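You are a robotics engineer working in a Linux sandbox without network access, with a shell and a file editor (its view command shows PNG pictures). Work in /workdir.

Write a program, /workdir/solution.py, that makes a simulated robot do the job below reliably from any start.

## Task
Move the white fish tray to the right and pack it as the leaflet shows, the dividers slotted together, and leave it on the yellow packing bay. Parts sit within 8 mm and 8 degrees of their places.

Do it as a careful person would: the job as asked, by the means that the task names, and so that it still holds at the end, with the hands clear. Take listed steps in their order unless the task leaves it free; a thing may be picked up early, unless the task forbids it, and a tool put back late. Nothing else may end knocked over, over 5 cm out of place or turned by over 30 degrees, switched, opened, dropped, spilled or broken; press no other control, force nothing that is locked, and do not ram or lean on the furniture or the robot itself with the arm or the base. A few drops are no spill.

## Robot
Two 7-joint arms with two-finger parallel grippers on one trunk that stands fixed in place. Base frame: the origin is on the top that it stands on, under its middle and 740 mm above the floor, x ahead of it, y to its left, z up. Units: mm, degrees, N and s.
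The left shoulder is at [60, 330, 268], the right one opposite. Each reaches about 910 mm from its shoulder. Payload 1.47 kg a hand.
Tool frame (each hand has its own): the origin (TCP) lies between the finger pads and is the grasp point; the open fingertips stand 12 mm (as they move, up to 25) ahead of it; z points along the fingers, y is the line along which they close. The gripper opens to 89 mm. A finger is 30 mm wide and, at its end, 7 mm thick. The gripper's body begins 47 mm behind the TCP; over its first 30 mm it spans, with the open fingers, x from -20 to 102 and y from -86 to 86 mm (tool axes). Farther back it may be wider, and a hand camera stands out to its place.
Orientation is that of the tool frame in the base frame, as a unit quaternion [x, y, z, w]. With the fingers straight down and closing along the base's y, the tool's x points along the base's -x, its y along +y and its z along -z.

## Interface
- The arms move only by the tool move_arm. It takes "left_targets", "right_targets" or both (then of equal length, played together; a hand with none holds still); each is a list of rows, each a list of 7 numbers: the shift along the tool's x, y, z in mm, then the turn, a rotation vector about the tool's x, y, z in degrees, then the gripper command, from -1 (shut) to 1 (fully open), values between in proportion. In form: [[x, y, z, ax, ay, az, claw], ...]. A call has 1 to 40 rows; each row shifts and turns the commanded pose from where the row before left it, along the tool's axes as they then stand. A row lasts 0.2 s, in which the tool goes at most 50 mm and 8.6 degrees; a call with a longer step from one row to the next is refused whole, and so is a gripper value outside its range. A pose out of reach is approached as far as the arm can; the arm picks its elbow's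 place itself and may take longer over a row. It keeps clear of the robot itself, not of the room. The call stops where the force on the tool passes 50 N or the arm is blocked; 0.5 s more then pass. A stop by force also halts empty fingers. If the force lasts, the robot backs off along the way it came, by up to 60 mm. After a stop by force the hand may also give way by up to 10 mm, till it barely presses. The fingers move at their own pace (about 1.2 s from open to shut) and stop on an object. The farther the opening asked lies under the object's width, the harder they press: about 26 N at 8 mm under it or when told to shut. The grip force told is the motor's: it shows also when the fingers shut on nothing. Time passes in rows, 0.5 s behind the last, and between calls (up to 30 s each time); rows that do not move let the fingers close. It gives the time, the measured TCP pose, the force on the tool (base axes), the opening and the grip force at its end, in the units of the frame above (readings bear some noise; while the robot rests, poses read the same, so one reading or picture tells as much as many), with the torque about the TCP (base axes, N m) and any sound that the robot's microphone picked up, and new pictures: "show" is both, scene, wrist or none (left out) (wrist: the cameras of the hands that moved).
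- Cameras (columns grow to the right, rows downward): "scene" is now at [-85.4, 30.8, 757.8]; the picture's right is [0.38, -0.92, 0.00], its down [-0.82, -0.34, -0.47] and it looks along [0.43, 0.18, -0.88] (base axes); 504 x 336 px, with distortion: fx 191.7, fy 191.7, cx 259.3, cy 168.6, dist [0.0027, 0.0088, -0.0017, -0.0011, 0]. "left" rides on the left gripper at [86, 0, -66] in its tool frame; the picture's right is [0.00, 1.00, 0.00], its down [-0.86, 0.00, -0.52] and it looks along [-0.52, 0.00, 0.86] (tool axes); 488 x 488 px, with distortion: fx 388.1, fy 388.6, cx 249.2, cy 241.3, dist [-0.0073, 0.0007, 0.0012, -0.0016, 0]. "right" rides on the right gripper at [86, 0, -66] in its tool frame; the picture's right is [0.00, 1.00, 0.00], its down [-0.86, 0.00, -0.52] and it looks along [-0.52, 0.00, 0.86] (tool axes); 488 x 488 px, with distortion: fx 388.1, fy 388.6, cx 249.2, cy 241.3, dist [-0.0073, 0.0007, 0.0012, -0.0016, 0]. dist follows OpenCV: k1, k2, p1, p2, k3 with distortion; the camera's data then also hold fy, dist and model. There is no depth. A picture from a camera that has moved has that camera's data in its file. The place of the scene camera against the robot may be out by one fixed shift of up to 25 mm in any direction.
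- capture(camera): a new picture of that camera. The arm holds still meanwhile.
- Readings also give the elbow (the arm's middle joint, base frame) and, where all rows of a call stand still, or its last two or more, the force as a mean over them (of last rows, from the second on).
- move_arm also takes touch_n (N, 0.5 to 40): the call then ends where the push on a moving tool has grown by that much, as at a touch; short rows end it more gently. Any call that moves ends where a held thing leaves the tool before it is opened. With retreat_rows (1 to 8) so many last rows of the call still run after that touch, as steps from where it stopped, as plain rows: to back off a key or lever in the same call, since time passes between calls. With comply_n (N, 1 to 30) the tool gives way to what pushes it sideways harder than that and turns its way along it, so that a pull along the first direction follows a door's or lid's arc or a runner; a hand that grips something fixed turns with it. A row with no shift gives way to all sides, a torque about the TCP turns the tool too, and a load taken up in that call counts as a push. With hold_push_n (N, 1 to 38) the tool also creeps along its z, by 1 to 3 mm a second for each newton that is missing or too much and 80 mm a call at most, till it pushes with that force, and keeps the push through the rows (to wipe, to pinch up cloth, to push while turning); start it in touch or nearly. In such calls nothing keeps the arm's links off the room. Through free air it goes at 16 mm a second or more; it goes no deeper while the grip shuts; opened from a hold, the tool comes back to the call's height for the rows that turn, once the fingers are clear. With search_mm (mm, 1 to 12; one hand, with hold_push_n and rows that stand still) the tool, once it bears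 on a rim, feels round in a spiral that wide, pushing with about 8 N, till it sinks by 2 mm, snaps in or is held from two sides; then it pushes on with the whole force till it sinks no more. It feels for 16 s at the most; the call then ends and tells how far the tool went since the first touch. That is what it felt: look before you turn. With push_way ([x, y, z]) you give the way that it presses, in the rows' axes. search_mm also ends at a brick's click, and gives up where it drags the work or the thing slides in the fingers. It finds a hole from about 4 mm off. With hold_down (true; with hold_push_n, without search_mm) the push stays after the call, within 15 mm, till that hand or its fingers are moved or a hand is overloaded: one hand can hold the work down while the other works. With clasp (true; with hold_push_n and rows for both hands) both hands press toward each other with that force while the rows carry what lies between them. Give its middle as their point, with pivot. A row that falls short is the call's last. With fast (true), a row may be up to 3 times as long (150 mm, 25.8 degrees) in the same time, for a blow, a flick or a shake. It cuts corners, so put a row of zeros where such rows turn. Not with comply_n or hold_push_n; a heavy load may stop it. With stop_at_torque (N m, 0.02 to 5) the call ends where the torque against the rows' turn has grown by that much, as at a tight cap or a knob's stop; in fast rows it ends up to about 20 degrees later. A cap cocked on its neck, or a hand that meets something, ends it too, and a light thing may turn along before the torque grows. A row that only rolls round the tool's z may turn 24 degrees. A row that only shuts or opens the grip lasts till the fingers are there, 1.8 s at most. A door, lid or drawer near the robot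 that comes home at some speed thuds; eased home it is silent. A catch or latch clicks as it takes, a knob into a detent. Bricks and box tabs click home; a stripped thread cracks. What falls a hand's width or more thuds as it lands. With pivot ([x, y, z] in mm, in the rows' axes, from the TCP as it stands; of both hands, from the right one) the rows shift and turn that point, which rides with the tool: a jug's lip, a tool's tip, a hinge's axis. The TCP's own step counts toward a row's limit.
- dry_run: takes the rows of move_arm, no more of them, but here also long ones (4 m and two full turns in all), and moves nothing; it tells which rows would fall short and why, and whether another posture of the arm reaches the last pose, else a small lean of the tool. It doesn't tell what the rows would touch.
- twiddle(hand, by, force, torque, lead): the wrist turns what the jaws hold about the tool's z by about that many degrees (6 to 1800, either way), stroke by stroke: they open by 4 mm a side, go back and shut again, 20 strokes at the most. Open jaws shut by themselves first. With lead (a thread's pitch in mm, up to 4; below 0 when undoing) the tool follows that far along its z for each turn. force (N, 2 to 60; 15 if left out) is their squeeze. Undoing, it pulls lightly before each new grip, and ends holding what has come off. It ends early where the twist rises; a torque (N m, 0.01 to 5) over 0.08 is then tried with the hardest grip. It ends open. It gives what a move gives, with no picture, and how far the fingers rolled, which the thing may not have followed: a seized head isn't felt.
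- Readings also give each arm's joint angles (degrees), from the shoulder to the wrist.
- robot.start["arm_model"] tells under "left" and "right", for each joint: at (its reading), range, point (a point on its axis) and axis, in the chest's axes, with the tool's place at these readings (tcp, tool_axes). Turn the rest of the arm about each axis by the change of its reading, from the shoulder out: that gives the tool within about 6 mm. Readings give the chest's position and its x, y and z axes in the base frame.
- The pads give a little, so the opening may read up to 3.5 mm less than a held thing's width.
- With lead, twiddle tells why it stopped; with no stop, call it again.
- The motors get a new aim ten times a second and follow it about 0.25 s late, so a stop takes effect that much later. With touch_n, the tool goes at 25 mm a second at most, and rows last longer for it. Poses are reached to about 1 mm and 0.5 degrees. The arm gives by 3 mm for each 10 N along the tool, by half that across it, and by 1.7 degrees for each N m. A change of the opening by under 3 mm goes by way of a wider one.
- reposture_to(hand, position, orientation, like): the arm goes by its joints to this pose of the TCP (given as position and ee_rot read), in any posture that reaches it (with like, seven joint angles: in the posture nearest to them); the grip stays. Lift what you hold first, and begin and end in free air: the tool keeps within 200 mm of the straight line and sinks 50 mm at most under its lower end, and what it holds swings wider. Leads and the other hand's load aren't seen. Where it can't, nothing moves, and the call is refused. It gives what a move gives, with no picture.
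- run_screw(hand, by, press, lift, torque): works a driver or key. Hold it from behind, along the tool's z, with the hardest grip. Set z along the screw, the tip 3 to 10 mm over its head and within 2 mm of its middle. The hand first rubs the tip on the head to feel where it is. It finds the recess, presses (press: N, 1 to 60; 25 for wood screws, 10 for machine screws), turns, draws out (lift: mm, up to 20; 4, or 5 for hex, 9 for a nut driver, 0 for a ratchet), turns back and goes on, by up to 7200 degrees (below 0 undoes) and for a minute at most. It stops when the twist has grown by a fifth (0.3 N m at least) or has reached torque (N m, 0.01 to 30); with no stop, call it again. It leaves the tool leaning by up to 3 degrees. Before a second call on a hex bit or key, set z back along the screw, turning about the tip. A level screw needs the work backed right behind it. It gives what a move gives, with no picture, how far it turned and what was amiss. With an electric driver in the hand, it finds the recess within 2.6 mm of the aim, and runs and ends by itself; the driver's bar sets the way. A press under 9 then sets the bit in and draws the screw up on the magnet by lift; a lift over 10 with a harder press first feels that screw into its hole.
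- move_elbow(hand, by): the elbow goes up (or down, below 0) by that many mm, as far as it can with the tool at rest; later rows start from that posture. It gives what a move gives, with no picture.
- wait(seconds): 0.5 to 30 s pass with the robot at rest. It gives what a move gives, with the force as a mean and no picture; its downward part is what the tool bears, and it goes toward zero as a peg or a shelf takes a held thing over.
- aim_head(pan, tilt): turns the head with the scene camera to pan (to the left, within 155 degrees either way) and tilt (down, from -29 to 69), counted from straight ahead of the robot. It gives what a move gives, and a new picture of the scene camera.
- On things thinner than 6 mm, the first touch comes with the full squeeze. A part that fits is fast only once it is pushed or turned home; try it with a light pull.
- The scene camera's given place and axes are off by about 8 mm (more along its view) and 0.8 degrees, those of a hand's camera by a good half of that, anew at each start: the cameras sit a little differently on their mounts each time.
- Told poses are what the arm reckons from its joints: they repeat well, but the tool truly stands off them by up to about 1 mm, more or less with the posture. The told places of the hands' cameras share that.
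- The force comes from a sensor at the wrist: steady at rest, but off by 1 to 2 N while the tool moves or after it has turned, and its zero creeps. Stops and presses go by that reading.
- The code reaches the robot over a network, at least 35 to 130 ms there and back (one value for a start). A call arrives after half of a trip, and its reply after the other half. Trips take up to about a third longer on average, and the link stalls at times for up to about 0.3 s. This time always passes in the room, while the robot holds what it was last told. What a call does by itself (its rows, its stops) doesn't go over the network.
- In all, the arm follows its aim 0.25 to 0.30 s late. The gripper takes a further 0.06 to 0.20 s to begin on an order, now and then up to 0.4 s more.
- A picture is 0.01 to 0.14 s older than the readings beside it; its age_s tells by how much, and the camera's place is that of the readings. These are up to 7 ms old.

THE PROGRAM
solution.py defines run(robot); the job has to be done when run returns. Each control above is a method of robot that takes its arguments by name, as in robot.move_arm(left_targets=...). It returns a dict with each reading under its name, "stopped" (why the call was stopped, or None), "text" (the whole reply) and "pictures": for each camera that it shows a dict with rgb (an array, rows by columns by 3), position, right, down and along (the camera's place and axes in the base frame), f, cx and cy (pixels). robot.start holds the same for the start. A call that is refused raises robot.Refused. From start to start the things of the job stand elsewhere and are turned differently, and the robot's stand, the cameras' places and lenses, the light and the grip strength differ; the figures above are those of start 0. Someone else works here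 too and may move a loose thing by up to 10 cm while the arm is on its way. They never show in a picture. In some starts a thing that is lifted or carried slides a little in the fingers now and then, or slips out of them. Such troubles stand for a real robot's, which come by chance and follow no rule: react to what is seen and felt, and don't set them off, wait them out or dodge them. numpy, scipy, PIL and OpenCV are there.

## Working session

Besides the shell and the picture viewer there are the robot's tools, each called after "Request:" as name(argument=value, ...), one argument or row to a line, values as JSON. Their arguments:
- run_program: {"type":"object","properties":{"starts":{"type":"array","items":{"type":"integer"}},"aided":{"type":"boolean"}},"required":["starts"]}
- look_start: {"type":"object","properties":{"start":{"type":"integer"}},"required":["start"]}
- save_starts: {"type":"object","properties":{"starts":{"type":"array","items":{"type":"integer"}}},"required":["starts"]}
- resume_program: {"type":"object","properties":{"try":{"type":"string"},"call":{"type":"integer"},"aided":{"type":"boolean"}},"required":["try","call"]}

Start 0 reads:
clock: 0.0
left_position: [375.9, 473.2, 339.7]
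left_ee_rot: [0.001, 1.0, 0.0, 0.0]
left_wrist_force: [0.0, 0.0, 0.0]
left_wrist_torque: [0.0, 0.0, 0.0]
left_gripper_width: 88.8
left_grip_force: 0.0
left_joint angles: [-36.0, -25.9, 9.0, 123.1, 4.0, 82.6, 151.5]
left_elbow: [-0.9, 276.0, 553.9]
right_position: [480.8, 94.0, 231.4]
right_ee_rot: [0.0, 1.0, 0.0, 0.0]
right_wrist_force: [0.0, 0.0, 0.0]
right_wrist_torque: [0.0, 0.0, 0.0]
right_gripper_width: 88.8
right_grip_force: 0.1
right_joint angles: [42.1, 25.2, 4.1, 83.0, -1.8, 71.9, -133.7]
right_elbow: [184.9, -211.9, 510.9]
chest position: [-0.1, -0.0, 268.0]
chest axes: [[1.0, 0.0, 0.0], [0.0, 1.0, 0.0], [0.0, 0.0, 1.0]]
head pan, tilt: [22.4, 62.2]
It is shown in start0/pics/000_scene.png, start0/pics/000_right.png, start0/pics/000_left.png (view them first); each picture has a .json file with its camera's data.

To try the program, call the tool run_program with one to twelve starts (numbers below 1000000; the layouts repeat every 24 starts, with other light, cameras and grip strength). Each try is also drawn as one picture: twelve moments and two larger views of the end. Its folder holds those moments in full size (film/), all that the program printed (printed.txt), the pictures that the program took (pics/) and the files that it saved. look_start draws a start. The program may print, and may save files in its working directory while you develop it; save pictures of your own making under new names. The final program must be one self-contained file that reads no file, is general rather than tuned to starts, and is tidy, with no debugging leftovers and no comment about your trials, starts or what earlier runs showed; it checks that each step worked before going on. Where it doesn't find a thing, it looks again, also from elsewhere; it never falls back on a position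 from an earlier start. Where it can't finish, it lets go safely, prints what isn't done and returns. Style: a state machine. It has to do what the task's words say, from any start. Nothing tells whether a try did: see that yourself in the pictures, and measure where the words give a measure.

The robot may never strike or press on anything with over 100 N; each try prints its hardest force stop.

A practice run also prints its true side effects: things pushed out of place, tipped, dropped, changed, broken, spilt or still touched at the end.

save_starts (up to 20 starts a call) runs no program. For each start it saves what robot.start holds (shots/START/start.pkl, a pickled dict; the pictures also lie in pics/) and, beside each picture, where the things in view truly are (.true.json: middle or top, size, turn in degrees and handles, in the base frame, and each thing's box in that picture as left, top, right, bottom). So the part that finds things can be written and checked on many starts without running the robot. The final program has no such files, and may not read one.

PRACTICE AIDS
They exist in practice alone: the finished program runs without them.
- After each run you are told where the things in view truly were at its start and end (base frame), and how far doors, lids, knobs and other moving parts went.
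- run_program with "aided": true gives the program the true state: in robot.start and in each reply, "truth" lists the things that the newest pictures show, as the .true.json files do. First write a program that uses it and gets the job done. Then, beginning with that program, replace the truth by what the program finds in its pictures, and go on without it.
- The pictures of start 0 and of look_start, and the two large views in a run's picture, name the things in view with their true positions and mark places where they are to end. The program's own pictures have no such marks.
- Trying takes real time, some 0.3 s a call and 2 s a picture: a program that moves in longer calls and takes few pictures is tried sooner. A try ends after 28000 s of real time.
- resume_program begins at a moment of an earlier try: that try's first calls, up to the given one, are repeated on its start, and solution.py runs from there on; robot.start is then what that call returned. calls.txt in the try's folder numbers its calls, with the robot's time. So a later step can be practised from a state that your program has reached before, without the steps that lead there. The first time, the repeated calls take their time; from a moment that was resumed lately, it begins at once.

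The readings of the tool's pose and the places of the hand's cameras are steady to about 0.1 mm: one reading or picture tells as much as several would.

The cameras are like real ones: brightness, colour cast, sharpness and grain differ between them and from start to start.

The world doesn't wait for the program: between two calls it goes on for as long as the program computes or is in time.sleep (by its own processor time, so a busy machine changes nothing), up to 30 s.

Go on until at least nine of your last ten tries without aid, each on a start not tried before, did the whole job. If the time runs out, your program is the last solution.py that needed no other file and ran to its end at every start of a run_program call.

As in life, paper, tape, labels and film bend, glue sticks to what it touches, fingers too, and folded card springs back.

```bash
cd /workdir && ls -laR . | head -50 && cat start0/pics/*.json && nproc && free -g && python3 -V
```

```text
.:
total 16
drwxr-xr-x  4 agent agent 4096 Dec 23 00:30 .
drwxr-xr-x 22 root  root  4096 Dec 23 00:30 ..
drwxr-xr-x  2 agent agent 4096 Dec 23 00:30 pics
drwxr-xr-x  3 agent agent 4096 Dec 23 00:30 start0

./pics:
total 8
drwxr-xr-x 2 agent agent 4096 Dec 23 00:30 .
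drwxr-xr-x 4 agent agent 4096 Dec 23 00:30 ..

./start0:
total 12
drwxr-xr-x 3 agent agent 4096 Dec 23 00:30 .
drwxr-xr-x 4 agent agent 4096 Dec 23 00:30 ..
drwxr-xr-x 2 agent agent 4096 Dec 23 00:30 pics

./start0/pics:
total 856
drwxr-xr-x 2 agent agent   4096 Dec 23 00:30 .
drwxr-xr-x 3 agent agent   4096 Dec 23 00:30 ..
-rw-r--r-- 1 agent agent    272 Jan  1  1970 000_left.json
-rw-r--r-- 1 agent agent 286012 Jan  1  1970 000_left.png
-rw-r--r-- 1 agent agent    271 Jan  1  1970 000_right.json
-rw-r--r-- 1 agent agent 303135 Jan  1  1970 000_right.png
-rw-r--r-- 1 agent agent    273 Jan  1  1970 000_scene.json
-rw-r--r-- 1 agent agent 258759 Jan  1  1970 000_scene.png
{"position": [289.9, 474.1, 405.8], "right": [0.0007, 1.0, -0.0024], "down": [0.8559, 0.0007, 0.5171], "along": [0.5171, -0.0025, -0.8559], "f": 388.1, "cx": 249.2, "cy": 241.3, "fy": 388.6, "dist": [-0.0073, 0.0007, 0.0012, -0.0016, 0], "model": "radial", "age_s": 0.026}{"position": [393.8, 95.0, 297.2], "right": [-0.0012, 1.0, -0.002], "down": [0.8558, 0.0022, 0.5173], "along": [0.5173, -0.0012, -0.8558], "f": 388.1, "cx": 249.2, "cy": 241.3, "fy": 388.6, "dist": [-0.0073, 0.0007, 0.0012, -0.0016, 0], "model": "radial", "age_s": 0.042}{"position": [-85.4, 30.8, 757.8], "right": [0.3815, -0.9244, 0.0], "down": [-0.8174, -0.3373, -0.4669], "along": [0.4316, 0.1781, -0.8843], "f": 191.7, "cx": 259.3, "cy": 168.6, "fy": 191.7, "dist": [0.0027, 0.0088, -0.0017, -0.0011, 0], "model": "radial", "age_s": 0.033}2
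               total        used        free      shared  buff/cache   available
Mem:               3           0           3           0           0           3
Swap:              0           0           0
Python 3.13.15
```

View /workdir/start0/pics/000_scene.png

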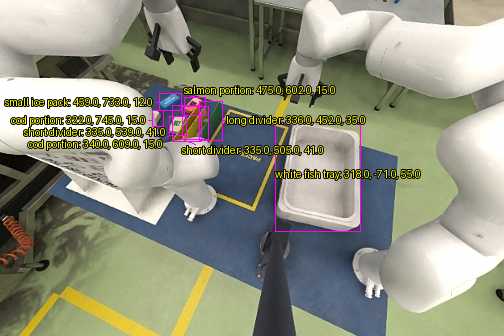

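View /workdir/start0/pics/000_right.png

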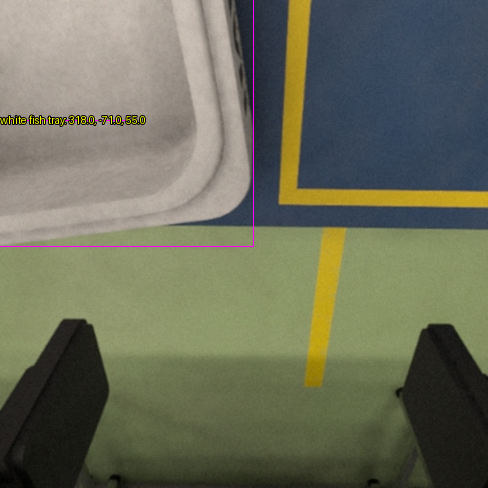

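View /workdir/start0/pics/000_left.png

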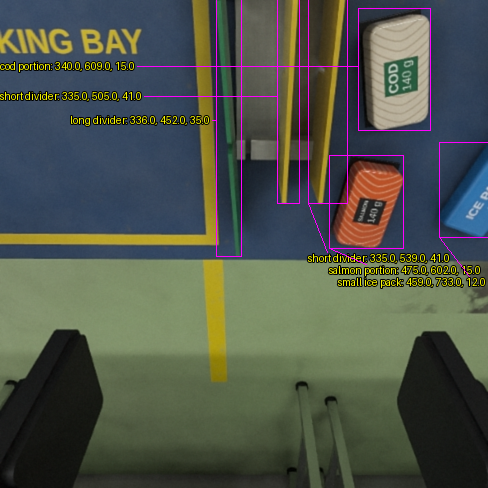

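Request:
save_starts(
  starts=[0,1,2,3,4,5,6,7,8,9,10,11],
)

```text
shots/0: start.pkl, pics/000_scene.true.json, pics/000_right.true.json, pics/000_left.true.json
shots/1: start.pkl, pics/000_scene.true.json, pics/000_right.true.json, pics/000_left.true.json
shots/2: start.pkl, pics/000_scene.true.json, pics/000_right.true.json, pics/000_left.true.json
shots/3: start.pkl, pics/000_scene.true.json, pics/000_right.true.json, pics/000_left.true.json
shots/4: start.pkl, pics/000_scene.true.json, pics/000_right.true.json, pics/000_left.true.json
shots/5: start.pkl, pics/000_scene.true.json, pics/000_right.true.json, pics/000_left.true.json
shots/6: start.pkl, pics/000_scene.true.json, pics/000_right.true.json, pics/000_left.true.json
shots/7: start.pkl, pics/000_scene.true.json, pics/000_right.true.json, pics/000_left.true.json
shots/8: start.pkl, pics/000_scene.true.json, pics/000_right.true.json, pics/000_left.true.json
shots/9: start.pkl, pics/000_scene.true.json, pics/000_right.true.json, pics/000_left.true.json
shots/10: start.pkl, pics/000_scene.true.json, pics/000_right.true.json, pics/000_left.true.json
shots/11: start.pkl, pics/000_scene.true.json, pics/000_right.true.json, pics/000_left.true.json
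```

Request:
look_start(
  start=1,
)

```text
clock: 0.0
left_position: [68.4, 730.4, 336.1]
left_ee_rot: [0.0, 1.0, 0.0, 0.0]
left_wrist_force: [0.0, 0.0, 0.0]
left_wrist_torque: [0.0, 0.0, 0.0]
left_gripper_width: 88.8
left_grip_force: 0.1
left_joint angles: [-86.6, -15.2, -1.9, 115.0, -0.5, 80.2, 91.7]
left_elbow: [56.9, 304.0, 565.1]
right_position: [463.1, 4.4, 334.9]
right_ee_rot: [0.0, 1.0, 0.0, -0.001]
right_wrist_force: [0.0, 0.0, 0.0]
right_wrist_torque: [0.0, 0.0, 0.0]
right_gripper_width: 88.8
right_grip_force: 0.1
right_joint angles: [30.6, 9.3, 10.2, 88.2, -1.6, 82.7, -139.1]
right_elbow: [139.9, -272.1, 549.2]
chest position: [-0.1, 0.0, 268.0]
chest axes: [[1.0, 0.0004, 0.0], [-0.0004, 1.0, 0.0], [0.0, 0.0, 1.0]]
head pan, tilt: [21.5, 63.9]
pictures: runs/002_start1/pics/000_scene.png, runs/002_start1/pics/000_right.png, runs/002_start1/pics/000_left.png
```

```bash
cd /workdir && cat shots/0/pics/000_scene.true.json; echo; cat shots/0/pics/000_left.true.json; echo; python3 -c "
import pickle
d=pickle.load(open('shots/0/start.pkl','rb'))
for k,v in d.items():
    if k=='pictures':
        for c,p in v.items(): print(c,{a:(b if a!='rgb' else b.shape) for a,b in p.items()})
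    else: print(k,repr(v))
"; pip list 2>/dev/null
```

```text
{"time_s": 0.0, "things": [{"name": "yellow packing bay", "top": [315.0, 275.0, 0.0], "size": [320.0, 444.0], "yaw": 90.0}, {"name": "white fish tray", "centre": [318.0, -71.0, 55.0], "size": [400.0, 275.0, 110.0], "yaw": -171.0, "tilt": 0, "foot_top_z": [0.0, 110.0], "box": [275, 122, 360, 231]}, {"name": "long divider", "centre": [336.0, 452.0, 35.0], "size": [344.0, 4.0, 70.0], "yaw": -177.0, "tilt": 0, "foot_top_z": [0.0, 70.0], "box": [199, 101, 222, 140]}, {"name": "short divider", "centre": [335.0, 505.0, 41.0], "size": [219.0, 4.0, 70.0], "yaw": -180.0, "tilt": 0, "foot_top_z": [6.0, 76.0], "box": [182, 106, 208, 139]}, {"name": "short divider", "centre": [335.0, 539.0, 41.0], "size": [219.0, 4.0, 70.0], "yaw": -180.0, "tilt": 0, "foot_top_z": [6.0, 76.0], "box": [172, 105, 201, 141]}, {"name": "salmon portion", "centre": [475.0, 602.0, 15.0], "size": [98.0, 56.0, 30.0], "yaw": 172.0, "tilt": 0, "foot_top_z": [0.0, 30.0], "box": [184, 97, 205, 115]}, {"name": "cod portion", "centre": [322.0, 745.0, 15.0], "size": [98.0, 56.0, 30.0], "yaw": -171.0, "tilt": 0, "foot_top_z": [0.0, 30.0], "box": [152, 110, 163, 126]}, {"name": "small ice pack", "centre": [459.0, 733.0, 12.0], "size": [98.0, 54.0, 24.0], "yaw": 160.0, "tilt": 0, "foot_top_z": [0.0, 24.0], "box": [159, 93, 181, 110]}, {"name": "cod portion", "centre": [340.0, 609.0, 15.0], "size": [98.0, 56.0, 30.0], "yaw": -168.0, "tilt": 0, "foot_top_z": [0.0, 30.0], "box": [169, 116, 186, 135]}]}
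{"time_s": 0.0, "things": [{"name": "yellow packing bay", "top": [315.0, 275.0, 0.0], "size": [320.0, 444.0], "yaw": 90.0}, {"name": "white fish tray", "centre": [318.0, -71.0, 55.0], "size": [400.0, 275.0, 110.0], "yaw": -171.0, "tilt": 0, "foot_top_z": [0.0, 110.0]}, {"name": "long divider", "centre": [336.0, 452.0, 35.0], "size": [344.0, 4.0, 70.0], "yaw": -177.0, "tilt": 0, "foot_top_z": [0.0, 70.0], "box": [216, -10, 241, 256]}, {"name": "short divider", "centre": [335.0, 505.0, 41.0], "size": [219.0, 4.0, 70.0], "yaw": -180.0, "tilt": 0, "foot_top_z": [6.0, 76.0], "box": [277, -9, 299, 203]}, {"name": "short divider", "centre": [335.0, 539.0, 41.0], "size": [219.0, 4.0, 70.0], "yaw": -180.0, "tilt": 0, "foot_top_z": [6.0, 76.0], "box": [308, -9, 347, 203]}, {"name": "salmon portion", "centre": [475.0, 602.0, 15.0], "size": [98.0, 56.0, 30.0], "yaw": 172.0, "tilt": 0, "foot_top_z": [0.0, 30.0], "box": [329, 155, 403, 248]}, {"name": "cod portion", "centre": [322.0, 745.0, 15.0], "size": [98.0, 56.0, 30.0], "yaw": -171.0, "tilt": 0, "foot_top_z": [0.0, 30.0]}, {"name": "small ice pack", "centre": [459.0, 733.0, 12.0], "size": [98.0, 54.0, 24.0], "yaw": 160.0, "tilt": 0, "foot_top_z": [0.0, 24.0], "box": [439, 142, 499, 237]}, {"name": "cod portion", "centre": [340.0, 609.0, 15.0], "size": [98.0, 56.0, 30.0], "yaw": -168.0, "tilt": 0, "foot_top_z": [0.0, 30.0], "box": [358, 8, 430, 130]}]}
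stopped None
text 'clock: 0.0\nleft_position: [375.9, 473.2, 339.7]\nleft_ee_rot: [0.001, 1.0, 0.0, 0.0]\nleft_wrist_force: [0.0, 0.0, 0.0]\nleft_wrist_torque: [0.0, 0.0, 0.0]\nleft_gripper_width: 88.8\nleft_grip_force: 0.0\nleft_joint angles: [-36.0, -25.9, 9.0, 123.1, 4.0, 82.6, 151.5]\nleft_elbow: [-0.9, 276.0, 553.9]\nright_position: [480.8, 94.0, 231.4]\nright_ee_rot: [0.0, 1.0, 0.0, 0.0]\nright_wrist_force: [0.0, 0.0, 0.0]\nright_wrist_torque: [0.0, 0.0, 0.0]\nright_gripper_width: 88.8\nright_grip_force: 0.1\nright_joint angles: [42.1, 25.2, 4.1, 83.0, -1.8, 71.9, -133.7]\nright_elbow: [184.9, -211.9, 510.9]\nchest position: [-0.1, -0.0, 268.0]\nchest axes: [[1.0, 0.0, 0.0], [0.0, 1.0, 0.0], [0.0, 0.0, 1.0]]\nhead pan, tilt: [22.4, 62.2]'
clock 0.0
left_position [375.9, 473.2, 339.7]
left_ee_rot [0.001, 1.0, 0.0, 0.0]
left_wrist_force [0.0, 0.0, 0.0]
left_wrist_torque [0.0, 0.0, 0.0]
left_gripper_width 88.8
left_grip_force 0.0
left_joint angles [-36.0, -25.9, 9.0, 123.1, 4.0, 82.6, 151.5]
left_elbow [-0.9, 276.0, 553.9]
right_position [480.8, 94.0, 231.4]
right_ee_rot [0.0, 1.0, 0.0, 0.0]
right_wrist_force [0.0, 0.0, 0.0]
right_wrist_torque [0.0, 0.0, 0.0]
right_gripper_width 88.8
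right_grip_force 0.1
right_joint angles [42.1, 25.2, 4.1, 83.0, -1.8, 71.9, -133.7]
right_elbow [184.9, -211.9, 510.9]
chest position [-0.1, -0.0, 268.0]
chest axes [[1.0, 0.0, 0.0], [0.0, 1.0, 0.0], [0.0, 0.0, 1.0]]
head pan, tilt [22.4, 62.2]
scene {'position': array([-85.4,  30.8, 757.8]), 'right': array([ 0.3815, -0.9244,  0.    ]), 'down': array([-0.8174, -0.3373, -0.4669]), 'along': array([ 0.4316,  0.1781, -0.8843]), 'f': 191.7, 'cx': 259.3, 'cy': 168.6, 'fy': 191.7, 'dist': array([ 0.0027,  0.0088, -0.0017, -0.0011,  0.    ]), 'model': 'radial', 'age_s': 0.033, 'rgb': (336, 504, 3)}
right {'position': array([393.8,  95. , 297.2]), 'right': array([-0.0012,  1.    , -0.002 ]), 'down': array([0.8558, 0.0022, 0.5173]), 'along': array([ 0.5173, -0.0012, -0.8558]), 'f': 388.1, 'cx': 249.2, 'cy': 241.3, 'fy': 388.6, 'dist': array([-0.0073,  0.0007,  0.0012, -0.0016,  0.    ]), 'model': 'radial', 'age_s': 0.042, 'rgb': (488, 488, 3)}
left {'position': array([289.9, 474.1, 405.8]), 'right': array([ 7.0e-04,  1.0e+00, -2.4e-03]), 'down': array([8.559e-01, 7.000e-04, 5.171e-01]), 'along': array([ 0.5171, -0.0025, -0.8559]), 'f': 388.1, 'cx': 249.2, 'cy': 241.3, 'fy': 388.6, 'dist': array([-0.0073,  0.0007,  0.0012, -0.0016,  0.    ]), 'model': 'radial', 'age_s': 0.026, 'rgb': (488, 488, 3)}
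arm_model {'left': {'at': [-36.0, -25.91, 8.99, 123.08, 3.98, 82.6, 151.52], 'range': [[-175.0, 175.0], [-116.0, 118.0], [-175.0, 175.0], [-3.0, 181.0], [-175.0, 175.0], [-95.0, 178.0], [-175.0, 175.0]], 'point': [[60.0, 330.0, 0.0], [60.0, 330.0, 0.0], [-43.6, 254.8, 263.6], [-1.0, 275.5, 286.2], [309.0, 437.2, 318.6], [309.0, 437.2, 318.6], [375.9, 473.3, 221.6]], 'axis': [[0.0, 0.0, -1.0], [-0.5877, 0.809, 0.0], [0.3535, 0.2568, -0.8995], [-0.4668, 0.8817, 0.0683], [-0.8722, -0.4717, 0.1294], [-0.4758, 0.8796, -0.0005], [0.0002, 0.0007, 1.0]], 'slides': [False, False, False, False, False, False, False], 'tcp': [375.8, 473.1, 71.8], 'tool_axes': [[-1.0, 0.0013, 0.0002], [0.0013, 1.0, -0.0007], [-0.0002, -0.0007, -1.0]]}, 'right': {'at': [42.1, 25.17, 4.06, 82.99, -1.82, 71.92, -133.68], 'range': [[-175.0, 175.0], [-116.0, 118.0], [-175.0, 175.0], [-3.0, 181.0], [-175.0, 175.0], [-95.0, 178.0], [-175.0, 175.0]], 'point': [[60.0, -330.0, 0.0], [60.0, -330.0, 0.0], [152.4, -246.5, 265.2], [185.1, -211.9, 243.0], [428.3, 39.3, 210.2], [428.3, 39.3, 210.2], [480.7, 94.3, 113.2]], 'axis': [[0.0, 0.0, 1.0], [-0.6705, 0.742, 0.0], [0.3155, 0.2851, 0.9051], [-0.7163, 0.6972, 0.0301], [0.6562, 0.6877, -0.3106], [-0.7235, 0.6904, -0.0001], [-0.0001, -0.0002, -1.0]], 'slides': [False, False, False, False, False, False, False], 'tcp': [480.7, 94.2, -36.6], 'tool_axes': [[-1.0, -0.0004, 0.0001], [-0.0004, 1.0, -0.0002], [-0.0001, -0.0002, -1.0]]}}
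```

View /workdir/runs/002_start1/pics/000_scene.png

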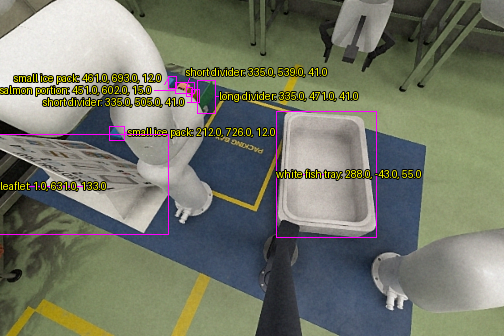

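Request:
save_starts(
  starts=[12,13,14,15,16,17,18,19,20,21,22,23],
)

```text
shots/12: start.pkl, pics/000_scene.true.json, pics/000_right.true.json, pics/000_left.true.json
shots/13: start.pkl, pics/000_scene.true.json, pics/000_right.true.json, pics/000_left.true.json
shots/14: start.pkl, pics/000_scene.true.json, pics/000_right.true.json, pics/000_left.true.json
shots/15: start.pkl, pics/000_scene.true.json, pics/000_right.true.json, pics/000_left.true.json
shots/16: start.pkl, pics/000_scene.true.json, pics/000_right.true.json, pics/000_left.true.json
shots/17: start.pkl, pics/000_scene.true.json, pics/000_right.true.json, pics/000_left.true.json
shots/18: start.pkl, pics/000_scene.true.json, pics/000_right.true.json, pics/000_left.true.json
shots/19: start.pkl, pics/000_scene.true.json, pics/000_right.true.json, pics/000_left.true.json
shots/20: start.pkl, pics/000_scene.true.json, pics/000_right.true.json, pics/000_left.true.json
shots/21: start.pkl, pics/000_scene.true.json, pics/000_right.true.json, pics/000_left.true.json
shots/22: start.pkl, pics/000_scene.true.json, pics/000_right.true.json, pics/000_left.true.json
shots/23: start.pkl, pics/000_scene.true.json, pics/000_right.true.json, pics/000_left.true.json
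```

```bash
cd /workdir && cat > tab.py <<'E'
import json,pickle,glob
for s in range(24):
    d=pickle.load(open(f'shots/{s}/start.pkl','rb'))
    th={}
    for c in ['scene','left','right']:
        for t in json.load(open(f'shots/{s}/pics/000_{c}.true.json'))['things']:
            th[(t['name'],tuple(t.get('centre',t.get('top'))))]=t
    print('== ',s,'L',d['left_position'],'R',d['right_position'],d['head pan, tilt'],d['pictures']['scene']['position'],d['pictures']['scene']['f'],d['pictures']['left']['f'], d['chest position'])
    for k in sorted(th):
        t=th[k]; print('   ',k[0],k[1],t['size'],t['yaw'],t.get('tilt'),{a:b for a,b in t.items() if a not in('name','centre','top','size','yaw','tilt','foot_top_z','box')} or '')
E
python3 tab.py
```

```text
==  0 L [375.9, 473.2, 339.7] R [480.8, 94.0, 231.4] [22.4, 62.2] [-85.4  30.8 757.8] 191.7 388.1 [-0.1, -0.0, 268.0]
    cod portion (322.0, 745.0, 15.0) [98.0, 56.0, 30.0] -171.0 0 
    cod portion (340.0, 609.0, 15.0) [98.0, 56.0, 30.0] -168.0 0 
    long divider (336.0, 452.0, 35.0) [344.0, 4.0, 70.0] -177.0 0 
    salmon portion (475.0, 602.0, 15.0) [98.0, 56.0, 30.0] 172.0 0 
    short divider (335.0, 505.0, 41.0) [219.0, 4.0, 70.0] -180.0 0 
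    short divider (335.0, 539.0, 41.0) [219.0, 4.0, 70.0] -180.0 0 
    small ice pack (459.0, 733.0, 12.0) [98.0, 54.0, 24.0] 160.0 0 
    white fish tray (318.0, -71.0, 55.0) [400.0, 275.0, 110.0] -171.0 0 
    yellow packing bay (315.0, 275.0, 0.0) [320.0, 444.0] 90.0 None 
==  1 L [68.4, 730.4, 336.1] R [463.1, 4.4, 334.9] [21.5, 63.9] [-87.8  28.5 755.3] 227.6 388.1 [-0.1, 0.0, 268.0]
    cod portion (317.0, 635.0, 15.0) [98.0, 56.0, 30.0] 177.0 0 
    cod portion (337.0, 719.0, 15.0) [98.0, 56.0, 30.0] 175.0 0 
    leaflet (1.0, 631.0, 133.0) [420.0, 193.0, 265.0] 88.0 0 
    long divider (335.0, 471.0, 41.0) [344.0, 4.0, 70.0] -180.0 0 
    salmon portion (189.0, 593.0, 15.0) [98.0, 56.0, 30.0] -169.0 0 
    salmon portion (451.0, 602.0, 15.0) [98.0, 56.0, 30.0] 175.0 0 
    short divider (335.0, 505.0, 41.0) [219.0, 4.0, 70.0] -180.0 0 
    short divider (335.0, 539.0, 41.0) [219.0, 4.0, 70.0] -180.0 0 
    small ice pack (212.0, 726.0, 12.0) [98.0, 54.0, 24.0] -175.0 0 
    small ice pack (461.0, 693.0, 12.0) [98.0, 54.0, 24.0] 174.0 0 
    white fish tray (288.0, -43.0, 55.0) [400.0, 275.0, 110.0] -164.0 0 
    yellow packing bay (315.0, 275.0, 0.0) [320.0, 444.0] 90.0 None 
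==  2 L [392.8, 506.2, 304.4] R [549.6, -330.1, 216.0] [21.3, 63.9] [-87.5  28.2 755.4] 255.5 388.1 [0.1, -0.1, 267.9]
    cod portion (374.0, 650.0, 15.0) [98.0, 56.0, 30.0] 179.0 0 
    cod portion (381.0, 563.0, 15.0) [98.0, 56.0, 30.0] 177.0 0 
    leaflet (69.0, 607.0, 133.0) [420.0, 193.0, 265.0] 86.0 0 
    long divider (380.0, 395.0, 35.0) [344.0, 4.0, 70.0] -179.0 0 
    salmon portion (254.0, 562.0, 15.0) [98.0, 56.0, 30.0] -175.0 0 
    salmon portion (533.0, 555.0, 15.0) [98.0, 56.0, 30.0] -178.0 0 
    short divider (385.0, 455.0, 41.0) [219.0, 4.0, 70.0] -180.0 0 
    short divider (385.0, 489.0, 41.0) [219.0, 4.0, 70.0] -180.0 0 
    small ice pack (257.0, 685.0, 12.0) [98.0, 54.0, 24.0] 178.0 0 
    small ice pack (508.0, 693.0, 12.0) [98.0, 54.0, 24.0] 162.0 0 
    white fish tray (290.0, -37.0, 55.0) [400.0, 275.0, 110.0] 163.0 0 
    yellow packing bay (365.0, 225.0, 0.0) [320.0, 444.0] 90.0 None 
==  3 L [68.2, 730.3, 337.7] R [457.4, 71.1, 253.9] [33.5, 62.6] [-93.4  44.  757.1] 194.5 388.1 [-0.0, 0.1, 268.0]
    cod portion (317.0, 606.0, 15.0) [98.0, 56.0, 30.0] -179.0 0 
    cod portion (334.0, 737.0, 15.0) [98.0, 56.0, 30.0] 167.0 0 
    leaflet (1.0, 665.0, 133.0) [420.0, 193.0, 265.0] 96.0 0 
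    long divider (335.0, 471.0, 41.0) [344.0, 4.0, 70.0] -180.0 0 
    salmon portion (188.0, 606.0, 15.0) [98.0, 56.0, 30.0] 173.0 0 
    salmon portion (485.0, 612.0, 15.0) [98.0, 56.0, 30.0] 168.0 0 
    short divider (335.0, 505.0, 41.0) [219.0, 4.0, 70.0] -180.0 0 
    short divider (335.0, 539.0, 41.0) [219.0, 4.0, 70.0] -180.0 0 
    small ice pack (203.0, 714.0, 12.0) [98.0, 54.0, 24.0] -143.0 0 
    small ice pack (481.0, 705.0, 12.0) [98.0, 54.0, 24.0] 178.0 0 
    white fish tray (301.0, 62.0, 55.0) [400.0, 275.0, 110.0] -168.0 0 
    yellow packing bay (315.0, 275.0, 0.0) [320.0, 444.0] 90.0 None 
==  4 L [68.3, 730.4, 339.7] R [460.5, 49.4, 256.9] [31.4, 60.0] [-87.9  44.  760.9] 207.6 388.1 [-0.0, 0.0, 268.1]
    cod portion (325.0, 625.0, 15.0) [98.0, 56.0, 30.0] -177.0 0 
    cod portion (339.0, 735.0, 15.0) [98.0, 56.0, 30.0] -167.0 0 
    leaflet (2.0, 664.0, 133.0) [420.0, 193.0, 265.0] 97.0 0 
    long divider (341.0, 452.0, 35.0) [344.0, 4.0, 70.0] -179.0 0 
    salmon portion (191.0, 609.0, 15.0) [98.0, 56.0, 30.0] -179.0 0 
    salmon portion (460.0, 605.0, 15.0) [98.0, 56.0, 30.0] 177.0 0 
    short divider (335.0, 505.0, 41.0) [219.0, 4.0, 70.0] -180.0 0 
    short divider (335.0, 539.0, 41.0) [219.0, 4.0, 70.0] -180.0 0 
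    small ice pack (195.0, 719.0, 12.0) [98.0, 54.0, 24.0] -160.0 0 
    small ice pack (481.0, 724.0, 12.0) [98.0, 54.0, 24.0] 159.0 0 
    white fish tray (335.0, 68.0, 55.0) [400.0, 275.0, 110.0] 178.0 0 
    yellow packing bay (315.0, 275.0, 0.0) [320.0, 444.0] 90.0 None 
==  5 L [68.0, 730.5, 282.1] R [457.6, 69.8, 252.9] [20.8, 61.6] [-83.7  29.  758.5] 235.9 388.1 [0.0, 0.0, 268.2]
    cod portion (361.0, 602.0, 15.0) [98.0, 56.0, 30.0] 180.0 0 
    cod portion (372.0, 726.0, 15.0) [98.0, 56.0, 30.0] 171.0 0 
    leaflet (40.0, 638.0, 133.0) [420.0, 193.0, 265.0] 94.0 0 
    long divider (385.0, 471.0, 41.0) [344.0, 4.0, 70.0] -180.0 0 
    salmon portion (233.0, 610.0, 15.0) [98.0, 56.0, 30.0] -180.0 0 
    salmon portion (515.0, 614.0, 15.0) [98.0, 56.0, 30.0] -177.0 0 
    short divider (385.0, 505.0, 41.0) [219.0, 4.0, 70.0] -180.0 0 
    short divider (385.0, 539.0, 41.0) [219.0, 4.0, 70.0] -180.0 0 
    small ice pack (230.0, 731.0, 12.0) [98.0, 54.0, 24.0] 170.0 0 
    small ice pack (528.0, 722.0, 12.0) [98.0, 54.0, 24.0] 155.0 0 
    white fish tray (336.0, -58.0, 55.0) [400.0, 275.0, 110.0] -164.0 0 
    yellow packing bay (365.0, 275.0, 0.0) [320.0, 444.0] 90.0 None 
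==  6 L [68.0, 730.5, 313.5] R [665.3, -329.9, 179.1] [28.5, 62.4] [-89.4  38.3 757.4] 214.5 388.1 [0.0, 0.1, 268.0]
    cod portion (321.0, 599.0, 15.0) [98.0, 56.0, 30.0] -177.0 0 
    cod portion (323.0, 720.0, 15.0) [98.0, 56.0, 30.0] -178.0 0 
    leaflet (9.0, 614.0, 133.0) [420.0, 193.0, 265.0] 85.0 0 
    long divider (333.0, 449.0, 35.0) [344.0, 4.0, 70.0] -176.0 0 
    salmon portion (203.0, 606.0, 15.0) [98.0, 56.0, 30.0] -178.0 0 
    salmon portion (480.0, 596.0, 15.0) [98.0, 56.0, 30.0] 168.0 0 
    short divider (335.0, 505.0, 41.0) [219.0, 4.0, 70.0] -180.0 0 
    short divider (335.0, 539.0, 41.0) [219.0, 4.0, 70.0] -180.0 0 
    small ice pack (203.0, 729.0, 12.0) [98.0, 54.0, 24.0] -180.0 0 
    small ice pack (479.0, 701.0, 12.0) [98.0, 54.0, 24.0] 154.0 0 
    white fish tray (272.0, 78.0, 55.0) [400.0, 275.0, 110.0] -176.0 0 
    yellow packing bay (315.0, 275.0, 0.0) [320.0, 444.0] 90.0 None 
==  7 L [68.1, 730.5, 295.5] R [388.0, 49.1, 293.6] [25.7, 62.6] [-87.9  34.7 757.1] 244.0 388.1 [0.0, -0.2, 268.1]
    cod portion (377.0, 738.0, 15.0) [98.0, 56.0, 30.0] 150.0 0 
    cod portion (406.0, 614.0, 15.0) [98.0, 56.0, 30.0] -176.0 0 
    leaflet (56.0, 628.0, 133.0) [420.0, 193.0, 265.0] 92.0 0 
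    long divider (385.0, 471.0, 41.0) [344.0, 4.0, 70.0] -180.0 0 
    salmon portion (256.0, 612.0, 15.0) [98.0, 56.0, 30.0] 175.0 0 
    salmon portion (525.0, 617.0, 15.0) [98.0, 56.0, 30.0] 177.0 0 
    short divider (385.0, 505.0, 41.0) [219.0, 4.0, 70.0] -180.0 0 
    short divider (385.0, 539.0, 41.0) [219.0, 4.0, 70.0] -180.0 0 
    small ice pack (238.0, 701.0, 12.0) [98.0, 54.0, 24.0] -167.0 0 
    small ice pack (532.0, 721.0, 12.0) [98.0, 54.0, 24.0] -178.0 0 
    white fish tray (289.0, 11.0, 55.0) [400.0, 275.0, 110.0] 165.0 0 
    yellow packing bay (365.0, 275.0, 0.0) [320.0, 444.0] 90.0 None 
==  8 L [67.4, 730.4, 282.6] R [390.0, 34.3, 274.8] [19.6, 63.2] [-85.7  26.4 756.3] 262.0 388.1 [0.0, 0.0, 268.0]
    cod portion (391.0, 577.0, 15.0) [98.0, 56.0, 30.0] 179.0 0 
    cod portion (392.0, 656.0, 15.0) [98.0, 56.0, 30.0] -180.0 0 
    leaflet (45.0, 617.0, 133.0) [420.0, 193.0, 265.0] 85.0 0 
    long divider (416.0, 398.0, 35.0) [344.0, 4.0, 70.0] -173.0 0 
    salmon portion (249.0, 544.0, 15.0) [98.0, 56.0, 30.0] -168.0 0 
    salmon portion (509.0, 547.0, 15.0) [98.0, 56.0, 30.0] 172.0 0 
    short divider (385.0, 455.0, 41.0) [219.0, 4.0, 70.0] -180.0 0 
    short divider (385.0, 489.0, 41.0) [219.0, 4.0, 70.0] -180.0 0 
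    small ice pack (251.0, 631.0, 12.0) [98.0, 54.0, 24.0] 179.0 0 
    small ice pack (535.0, 642.0, 12.0) [98.0, 54.0, 24.0] 169.0 0 
    white fish tray (262.0, -82.0, 55.0) [400.0, 275.0, 110.0] -179.0 0 
    yellow packing bay (365.0, 225.0, 0.0) [320.0, 444.0] 90.0 None 
==  9 L [68.1, 730.2, 271.5] R [386.4, 62.9, 334.3] [23.9, 63.1] [-87.6  32.1 756.5] 214.3 388.1 [-0.1, 0.0, 268.1]
    cod portion (380.0, 610.0, 15.0) [98.0, 56.0, 30.0] -177.0 0 
    cod portion (387.0, 711.0, 15.0) [98.0, 56.0, 30.0] 177.0 0 
    leaflet (47.0, 649.0, 133.0) [420.0, 193.0, 265.0] 84.0 0 
    long divider (377.0, 454.0, 35.0) [344.0, 4.0, 70.0] -180.0 0 
    salmon portion (260.0, 611.0, 15.0) [98.0, 56.0, 30.0] 176.0 0 
    salmon portion (499.0, 591.0, 15.0) [98.0, 56.0, 30.0] 171.0 0 
    short divider (385.0, 505.0, 41.0) [219.0, 4.0, 70.0] -180.0 0 
    short divider (385.0, 539.0, 41.0) [219.0, 4.0, 70.0] -180.0 0 
    small ice pack (254.0, 705.0, 12.0) [98.0, 54.0, 24.0] -157.0 0 
    small ice pack (525.0, 692.0, 12.0) [98.0, 54.0, 24.0] -163.0 0 
    white fish tray (306.0, -11.0, 55.0) [400.0, 275.0, 110.0] -161.0 0 
    yellow packing bay (365.0, 275.0, 0.0) [320.0, 444.0] 90.0 None 
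==  10 L [396.0, 503.6, 287.3] R [386.9, 58.3, 340.1] [21.6, 61.9] [-84.5  29.9 758.1] 204.3 388.1 [-0.1, -0.1, 268.0]
    cod portion (374.0, 697.0, 15.0) [98.0, 56.0, 30.0] -173.0 0 
    cod portion (383.0, 613.0, 15.0) [98.0, 56.0, 30.0] -180.0 0 
    leaflet (84.0, 658.0, 133.0) [420.0, 193.0, 265.0] 91.0 0 
    long divider (380.0, 450.0, 35.0) [344.0, 4.0, 70.0] 176.0 0 
    salmon portion (259.0, 600.0, 15.0) [98.0, 56.0, 30.0] -172.0 0 
    salmon portion (517.0, 596.0, 15.0) [98.0, 56.0, 30.0] 168.0 0 
    short divider (385.0, 505.0, 41.0) [219.0, 4.0, 70.0] -180.0 0 
    short divider (385.0, 539.0, 41.0) [219.0, 4.0, 70.0] -180.0 0 
    small ice pack (250.0, 695.0, 12.0) [98.0, 54.0, 24.0] -177.0 0 
    small ice pack (525.0, 715.0, 12.0) [98.0, 54.0, 24.0] 161.0 0 
    white fish tray (332.0, 53.0, 55.0) [400.0, 275.0, 110.0] -164.0 0 
    yellow packing bay (365.0, 275.0, 0.0) [320.0, 444.0] 90.0 None 
==  11 L [68.2, 730.3, 282.1] R [460.7, 44.3, 250.2] [29.3, 61.3] [-88.4  40.3 758.9] 242.5 388.1 [-0.0, 0.1, 267.8]
    cod portion (329.0, 713.0, 15.0) [98.0, 56.0, 30.0] -158.0 0 
    cod portion (355.0, 609.0, 15.0) [98.0, 56.0, 30.0] -176.0 0 
    leaflet (20.0, 661.0, 133.0) [420.0, 193.0, 265.0] 90.0 0 
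    long divider (335.0, 471.0, 41.0) [344.0, 4.0, 70.0] -180.0 0 
    salmon portion (185.0, 607.0, 15.0) [98.0, 56.0, 30.0] -176.0 0 
    salmon portion (483.0, 604.0, 15.0) [98.0, 56.0, 30.0] -164.0 0 
    short divider (335.0, 505.0, 41.0) [219.0, 4.0, 70.0] -180.0 0 
    short divider (335.0, 539.0, 41.0) [219.0, 4.0, 70.0] -180.0 0 
    small ice pack (192.0, 711.0, 12.0) [98.0, 54.0, 24.0] 170.0 0 
    small ice pack (480.0, 727.0, 12.0) [98.0, 54.0, 24.0] 179.0 0 
    white fish tray (332.0, -31.0, 55.0) [400.0, 275.0, 110.0] -177.0 0 
    yellow packing bay (315.0, 275.0, 0.0) [320.0, 444.0] 90.0 None 
==  12 L [68.5, 730.4, 286.0] R [462.7, 9.6, 298.1] [27.8, 63.3] [-90.3  36.7 756.2] 204.6 388.1 [0.1, 0.1, 267.9]
    cod portion (326.0, 625.0, 15.0) [98.0, 56.0, 30.0] -176.0 0 
    cod portion (343.0, 712.0, 15.0) [98.0, 56.0, 30.0] -176.0 0 
    leaflet (17.0, 610.0, 133.0) [420.0, 193.0, 265.0] 93.0 0 
    long divider (335.0, 471.0, 41.0) [344.0, 4.0, 70.0] -180.0 0 
    salmon portion (197.0, 598.0, 15.0) [98.0, 56.0, 30.0] -172.0 0 
    salmon portion (466.0, 613.0, 15.0) [98.0, 56.0, 30.0] -175.0 0 
    short divider (335.0, 505.0, 41.0) [219.0, 4.0, 70.0] -180.0 0 
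    short divider (335.0, 539.0, 41.0) [219.0, 4.0, 70.0] -180.0 0 
    small ice pack (197.0, 708.0, 12.0) [98.0, 54.0, 24.0] -173.0 0 
    small ice pack (481.0, 733.0, 12.0) [98.0, 54.0, 24.0] 176.0 0 
    white fish tray (293.0, -19.0, 55.0) [400.0, 275.0, 110.0] -169.0 0 
    yellow packing bay (315.0, 275.0, 0.0) [320.0, 444.0] 90.0 None 
==  13 L [68.1, 730.4, 288.7] R [389.7, 45.4, 312.1] [37.5, 60.6] [-93.8  50.7 759.9] 191.8 388.1 [-0.0, -0.0, 267.8]
    cod portion (316.0, 701.0, 15.0) [98.0, 56.0, 30.0] -180.0 0 
    cod portion (346.0, 602.0, 15.0) [98.0, 56.0, 30.0] -179.0 0 
    leaflet (-9.0, 652.0, 133.0) [420.0, 193.0, 265.0] 94.0 0 
    long divider (335.0, 471.0, 41.0) [344.0, 4.0, 70.0] -180.0 0 
    salmon portion (194.0, 608.0, 15.0) [98.0, 56.0, 30.0] -168.0 0 
    salmon portion (464.0, 610.0, 15.0) [98.0, 56.0, 30.0] 173.0 0 
    short divider (335.0, 505.0, 41.0) [219.0, 4.0, 70.0] -180.0 0 
    short divider (335.0, 539.0, 41.0) [219.0, 4.0, 70.0] -180.0 0 
    small ice pack (200.0, 715.0, 12.0) [98.0, 54.0, 24.0] -180.0 0 
    small ice pack (468.0, 725.0, 12.0) [98.0, 54.0, 24.0] 154.0 0 
    white fish tray (306.0, 72.0, 55.0) [400.0, 275.0, 110.0] 178.0 0 
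    yellow packing bay (315.0, 275.0, 0.0) [320.0, 444.0] 90.0 None 
==  14 L [68.7, 730.4, 294.8] R [549.3, -330.0, 294.6] [22.6, 62.7] [-86.3  30.7 757. ] 207.6 388.1 [-0.0, 0.1, 268.1]
    cod portion (380.0, 560.0, 15.0) [98.0, 56.0, 30.0] -177.0 0 
    cod portion (383.0, 676.0, 15.0) [98.0, 56.0, 30.0] -147.0 0 
    leaflet (62.0, 615.0, 133.0) [420.0, 193.0, 265.0] 84.0 0 
    long divider (385.0, 421.0, 41.0) [344.0, 4.0, 70.0] -180.0 0 
    salmon portion (253.0, 552.0, 15.0) [98.0, 56.0, 30.0] -178.0 0 
    salmon portion (511.0, 561.0, 15.0) [98.0, 56.0, 30.0] 176.0 0 
    short divider (385.0, 455.0, 41.0) [219.0, 4.0, 70.0] -180.0 0 
    short divider (385.0, 489.0, 41.0) [219.0, 4.0, 70.0] -180.0 0 
    small ice pack (248.0, 644.0, 12.0) [98.0, 54.0, 24.0] 174.0 0 
    small ice pack (530.0, 672.0, 12.0) [98.0, 54.0, 24.0] 168.0 0 
    white fish tray (320.0, -47.0, 55.0) [400.0, 275.0, 110.0] 161.0 0 
    yellow packing bay (365.0, 225.0, 0.0) [320.0, 444.0] 90.0 None 
==  15 L [67.9, 730.8, 288.2] R [459.2, 58.4, 248.9] [27.2, 61.6] [-87.4  37.3 758.4] 239.8 388.1 [0.0, 0.1, 268.1]
    cod portion (331.0, 629.0, 15.0) [98.0, 56.0, 30.0] -179.0 0 
    cod portion (331.0, 736.0, 15.0) [98.0, 56.0, 30.0] 171.0 0 
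    leaflet (12.0, 647.0, 133.0) [420.0, 193.0, 265.0] 83.0 0 
    long divider (335.0, 471.0, 41.0) [344.0, 4.0, 70.0] -180.0 0 
    salmon portion (207.0, 612.0, 15.0) [98.0, 56.0, 30.0] 178.0 0 
    salmon portion (477.0, 612.0, 15.0) [98.0, 56.0, 30.0] -170.0 0 
    short divider (335.0, 505.0, 41.0) [219.0, 4.0, 70.0] -180.0 0 
    short divider (335.0, 539.0, 41.0) [219.0, 4.0, 70.0] -180.0 0 
    small ice pack (211.0, 707.0, 12.0) [98.0, 54.0, 24.0] 178.0 0 
    small ice pack (480.0, 722.0, 12.0) [98.0, 54.0, 24.0] 165.0 0 
    white fish tray (302.0, 22.0, 55.0) [400.0, 275.0, 110.0] 178.0 0 
    yellow packing bay (315.0, 275.0, 0.0) [320.0, 444.0] 90.0 None 
==  16 L [68.5, 730.4, 308.2] R [459.2, 58.3, 234.3] [19.4, 62.5] [-84.5  26.6 757.2] 215.0 388.1 [-0.2, 0.1, 268.1]
    cod portion (376.0, 622.0, 15.0) [98.0, 56.0, 30.0] -176.0 0 
    cod portion (393.0, 700.0, 15.0) [98.0, 56.0, 30.0] -178.0 0 
    leaflet (33.0, 662.0, 133.0) [420.0, 193.0, 265.0] 88.0 0 
    long divider (385.0, 471.0, 41.0) [344.0, 4.0, 70.0] -180.0 0 
    salmon portion (229.0, 600.0, 15.0) [98.0, 56.0, 30.0] -171.0 0 
    salmon portion (528.0, 616.0, 15.0) [98.0, 56.0, 30.0] -180.0 0 
    short divider (385.0, 505.0, 41.0) [219.0, 4.0, 70.0] -180.0 0 
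    short divider (385.0, 539.0, 41.0) [219.0, 4.0, 70.0] -180.0 0 
    small ice pack (210.0, 696.0, 12.0) [98.0, 54.0, 24.0] 174.0 0 
    small ice pack (519.0, 726.0, 12.0) [98.0, 54.0, 24.0] 174.0 0 
    white fish tray (318.0, -27.0, 55.0) [400.0, 275.0, 110.0] 159.0 0 
    yellow packing bay (365.0, 275.0, 0.0) [320.0, 444.0] 90.0 None 
==  17 L [415.1, 488.1, 282.5] R [462.5, 15.4, 316.2] [23.7, 62.2] [-86.1  32.4 757.6] 221.8 388.1 [0.0, 0.1, 268.1]
    cod portion (372.0, 736.0, 15.0) [98.0, 56.0, 30.0] 169.0 0 
    cod portion (390.0, 609.0, 15.0) [98.0, 56.0, 30.0] -179.0 0 
    leaflet (56.0, 672.0, 133.0) [420.0, 193.0, 265.0] 91.0 0 
    long divider (401.0, 448.0, 35.0) [344.0, 4.0, 70.0] -173.0 0 
    salmon portion (250.0, 607.0, 15.0) [98.0, 56.0, 30.0] -175.0 0 
    salmon portion (515.0, 602.0, 15.0) [98.0, 56.0, 30.0] 155.0 0 
    short divider (385.0, 505.0, 41.0) [219.0, 4.0, 70.0] -180.0 0 
    short divider (385.0, 539.0, 41.0) [219.0, 4.0, 70.0] -180.0 0 
    small ice pack (508.0, 714.0, 12.0) [98.0, 54.0, 24.0] -180.0 0 
    white fish tray (287.0, 24.0, 55.0) [400.0, 275.0, 110.0] 173.0 0 
    yellow packing bay (365.0, 275.0, 0.0) [320.0, 444.0] 90.0 None 
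==  18 L [67.9, 730.4, 270.2] R [390.2, 34.8, 297.0] [23.5, 64.4] [-89.5  30.6 754.7] 250.7 388.1 [0.0, -0.0, 268.2]
    cod portion (321.0, 698.0, 15.0) [98.0, 56.0, 30.0] 175.0 0 
    cod portion (356.0, 605.0, 15.0) [98.0, 56.0, 30.0] 180.0 0 
    leaflet (6.0, 632.0, 133.0) [420.0, 193.0, 265.0] 86.0 0 
    long divider (338.0, 454.0, 35.0) [344.0, 4.0, 70.0] -179.0 0 
    salmon portion (199.0, 610.0, 15.0) [98.0, 56.0, 30.0] -167.0 0 
    salmon portion (477.0, 616.0, 15.0) [98.0, 56.0, 30.0] -180.0 0 
    short divider (335.0, 505.0, 41.0) [219.0, 4.0, 70.0] -180.0 0 
    short divider (335.0, 539.0, 41.0) [219.0, 4.0, 70.0] -180.0 0 
    small ice pack (189.0, 725.0, 12.0) [98.0, 54.0, 24.0] -172.0 0 
    small ice pack (463.0, 710.0, 12.0) [98.0, 54.0, 24.0] 163.0 0 
    white fish tray (297.0, -68.0, 55.0) [400.0, 275.0, 110.0] 170.0 0 
    yellow packing bay (315.0, 275.0, 0.0) [320.0, 444.0] 90.0 None 
==  19 L [68.5, 730.3, 340.0] R [384.6, 70.6, 318.0] [26.3, 63.0] [-89.1  35.1 756.5] 199.7 388.1 [0.0, 0.1, 267.9]
    cod portion (335.0, 624.0, 15.0) [98.0, 56.0, 30.0] -175.0 0 
    cod portion (336.0, 716.0, 15.0) [98.0, 56.0, 30.0] -173.0 0 
    leaflet (-12.0, 633.0, 133.0) [420.0, 193.0, 265.0] 87.0 0 
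    long divider (335.0, 471.0, 41.0) [344.0, 4.0, 70.0] -180.0 0 
    salmon portion (162.0, 620.0, 15.0) [98.0, 56.0, 30.0] 177.0 0 
    salmon portion (457.0, 608.0, 15.0) [98.0, 56.0, 30.0] 169.0 0 
    short divider (335.0, 505.0, 41.0) [219.0, 4.0, 70.0] -180.0 0 
    short divider (335.0, 539.0, 41.0) [219.0, 4.0, 70.0] -180.0 0 
    small ice pack (194.0, 733.0, 12.0) [98.0, 54.0, 24.0] -179.0 0 
    small ice pack (480.0, 704.0, 12.0) [98.0, 54.0, 24.0] 180.0 0 
    white fish tray (286.0, -24.0, 55.0) [400.0, 275.0, 110.0] -174.0 0 
    yellow packing bay (315.0, 275.0, 0.0) [320.0, 444.0] 90.0 None 
==  20 L [68.3, 730.2, 256.9] R [461.4, 41.8, 239.8] [22.9, 64.3] [-89.1  30.  754.8] 212.2 388.1 [0.0, 0.0, 268.0]
    cod portion (320.0, 696.0, 15.0) [98.0, 56.0, 30.0] 167.0 0 
    cod portion (329.0, 611.0, 15.0) [98.0, 56.0, 30.0] 176.0 0 
    leaflet (16.0, 652.0, 133.0) [420.0, 193.0, 265.0] 94.0 0 
    long divider (335.0, 471.0, 41.0) [344.0, 4.0, 70.0] -180.0 0 
    salmon portion (200.0, 610.0, 15.0) [98.0, 56.0, 30.0] -177.0 0 
    salmon portion (466.0, 594.0, 15.0) [98.0, 56.0, 30.0] 170.0 0 
    short divider (335.0, 505.0, 41.0) [219.0, 4.0, 70.0] -180.0 0 
    short divider (335.0, 539.0, 41.0) [219.0, 4.0, 70.0] -180.0 0 
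    small ice pack (194.0, 715.0, 12.0) [98.0, 54.0, 24.0] -180.0 0 
    small ice pack (457.0, 724.0, 12.0) [98.0, 54.0, 24.0] -167.0 0 
    white fish tray (286.0, -63.0, 55.0) [400.0, 275.0, 110.0] 167.0 0 
    yellow packing bay (315.0, 275.0, 0.0) [320.0, 444.0] 90.0 None 
==  21 L [68.1, 730.3, 339.9] R [389.0, 44.1, 329.8] [29.0, 61.6] [-88.6  39.7 758.5] 266.0 388.1 [0.0, -0.1, 268.1]
    cod portion (336.0, 730.0, 15.0) [98.0, 56.0, 30.0] -167.0 0 
    cod portion (348.0, 616.0, 15.0) [98.0, 56.0, 30.0] 177.0 0 
    leaflet (35.0, 634.0, 133.0) [420.0, 193.0, 265.0] 91.0 0 
    long divider (329.0, 456.0, 35.0) [344.0, 4.0, 70.0] 179.0 0 
    salmon portion (212.0, 607.0, 15.0) [98.0, 56.0, 30.0] -178.0 0 
    salmon portion (492.0, 594.0, 15.0) [98.0, 56.0, 30.0] 175.0 0 
    short divider (335.0, 505.0, 41.0) [219.0, 4.0, 70.0] -180.0 0 
    short divider (335.0, 539.0, 41.0) [219.0, 4.0, 70.0] -180.0 0 
    small ice pack (210.0, 697.0, 12.0) [98.0, 54.0, 24.0] 176.0 0 
    small ice pack (478.0, 729.0, 12.0) [98.0, 54.0, 24.0] -178.0 0 
    white fish tray (306.0, -8.0, 55.0) [400.0, 275.0, 110.0] -178.0 0 
    yellow packing bay (315.0, 275.0, 0.0) [320.0, 444.0] 90.0 None 
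==  22 L [67.4, 730.5, 295.6] R [390.0, 35.4, 277.0] [40.8, 60.6] [-96.9  54.4 759.9] 213.9 388.1 [0.0, -0.1, 268.0]
    cod portion (340.0, 716.0, 15.0) [98.0, 56.0, 30.0] 166.0 0 
    cod portion (357.0, 615.0, 15.0) [98.0, 56.0, 30.0] -174.0 0 
    leaflet (35.0, 636.0, 133.0) [420.0, 193.0, 265.0] 90.0 0 
    long divider (345.0, 451.0, 35.0) [344.0, 4.0, 70.0] -175.0 0 
    salmon portion (207.0, 619.0, 15.0) [98.0, 56.0, 30.0] -178.0 0 
    salmon portion (487.0, 600.0, 15.0) [98.0, 56.0, 30.0] 168.0 0 
    short divider (335.0, 505.0, 41.0) [219.0, 4.0, 70.0] -180.0 0 
    short divider (335.0, 539.0, 41.0) [219.0, 4.0, 70.0] -180.0 0 
    small ice pack (208.0, 737.0, 12.0) [98.0, 54.0, 24.0] -161.0 0 
    small ice pack (487.0, 705.0, 12.0) [98.0, 54.0, 24.0] 173.0 0 
    white fish tray (336.0, 43.0, 55.0) [400.0, 275.0, 110.0] 178.0 0 
    yellow packing bay (315.0, 275.0, 0.0) [320.0, 444.0] 90.0 None 
==  23 L [68.5, 730.5, 296.8] R [458.2, 63.5, 263.8] [24.7, 62.7] [-87.6  33.3 756.9] 222.0 388.1 [-0.1, -0.1, 268.0]
    cod portion (389.0, 629.0, 15.0) [98.0, 56.0, 30.0] -170.0 0 
    cod portion (391.0, 721.0, 15.0) [98.0, 56.0, 30.0] -178.0 0 
    leaflet (73.0, 628.0, 133.0) [420.0, 193.0, 265.0] 92.0 0 
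    long divider (385.0, 471.0, 41.0) [344.0, 4.0, 70.0] -180.0 0 
    salmon portion (250.0, 595.0, 15.0) [98.0, 56.0, 30.0] -175.0 0 
    salmon portion (512.0, 606.0, 15.0) [98.0, 56.0, 30.0] 179.0 0 
    short divider (385.0, 505.0, 41.0) [219.0, 4.0, 70.0] -180.0 0 
    short divider (385.0, 539.0, 41.0) [219.0, 4.0, 70.0] -180.0 0 
    small ice pack (270.0, 732.0, 12.0) [98.0, 54.0, 24.0] 176.0 0 
    small ice pack (522.0, 732.0, 12.0) [98.0, 54.0, 24.0] 174.0 0 
    white fish tray (293.0, -87.0, 55.0) [400.0, 275.0, 110.0] 179.0 0 
    yellow packing bay (365.0, 275.0, 0.0) [320.0, 444.0] 90.0 None 
```

```bash
cd /workdir && python3 -c "
import pickle,numpy as np,cv2
for k in range(2):
    ims=[]
    for s in range(12*k,12*k+12):
        d=pickle.load(open(f'shots/{s}/start.pkl','rb'))
        im=d['pictures']['scene']['rgb'][:,:,::-1].copy()
        cv2.putText(im,str(s),(450,320),0,1,(0,0,255),2)
        ims.append(im)
    cv2.imwrite(f'pics/m{k}.png',np.vstack([np.hstack(ims[i*3:i*3+3]) for i in range(4)]))
print(cv2.__version__)
"
```

```text
4.12.0
```

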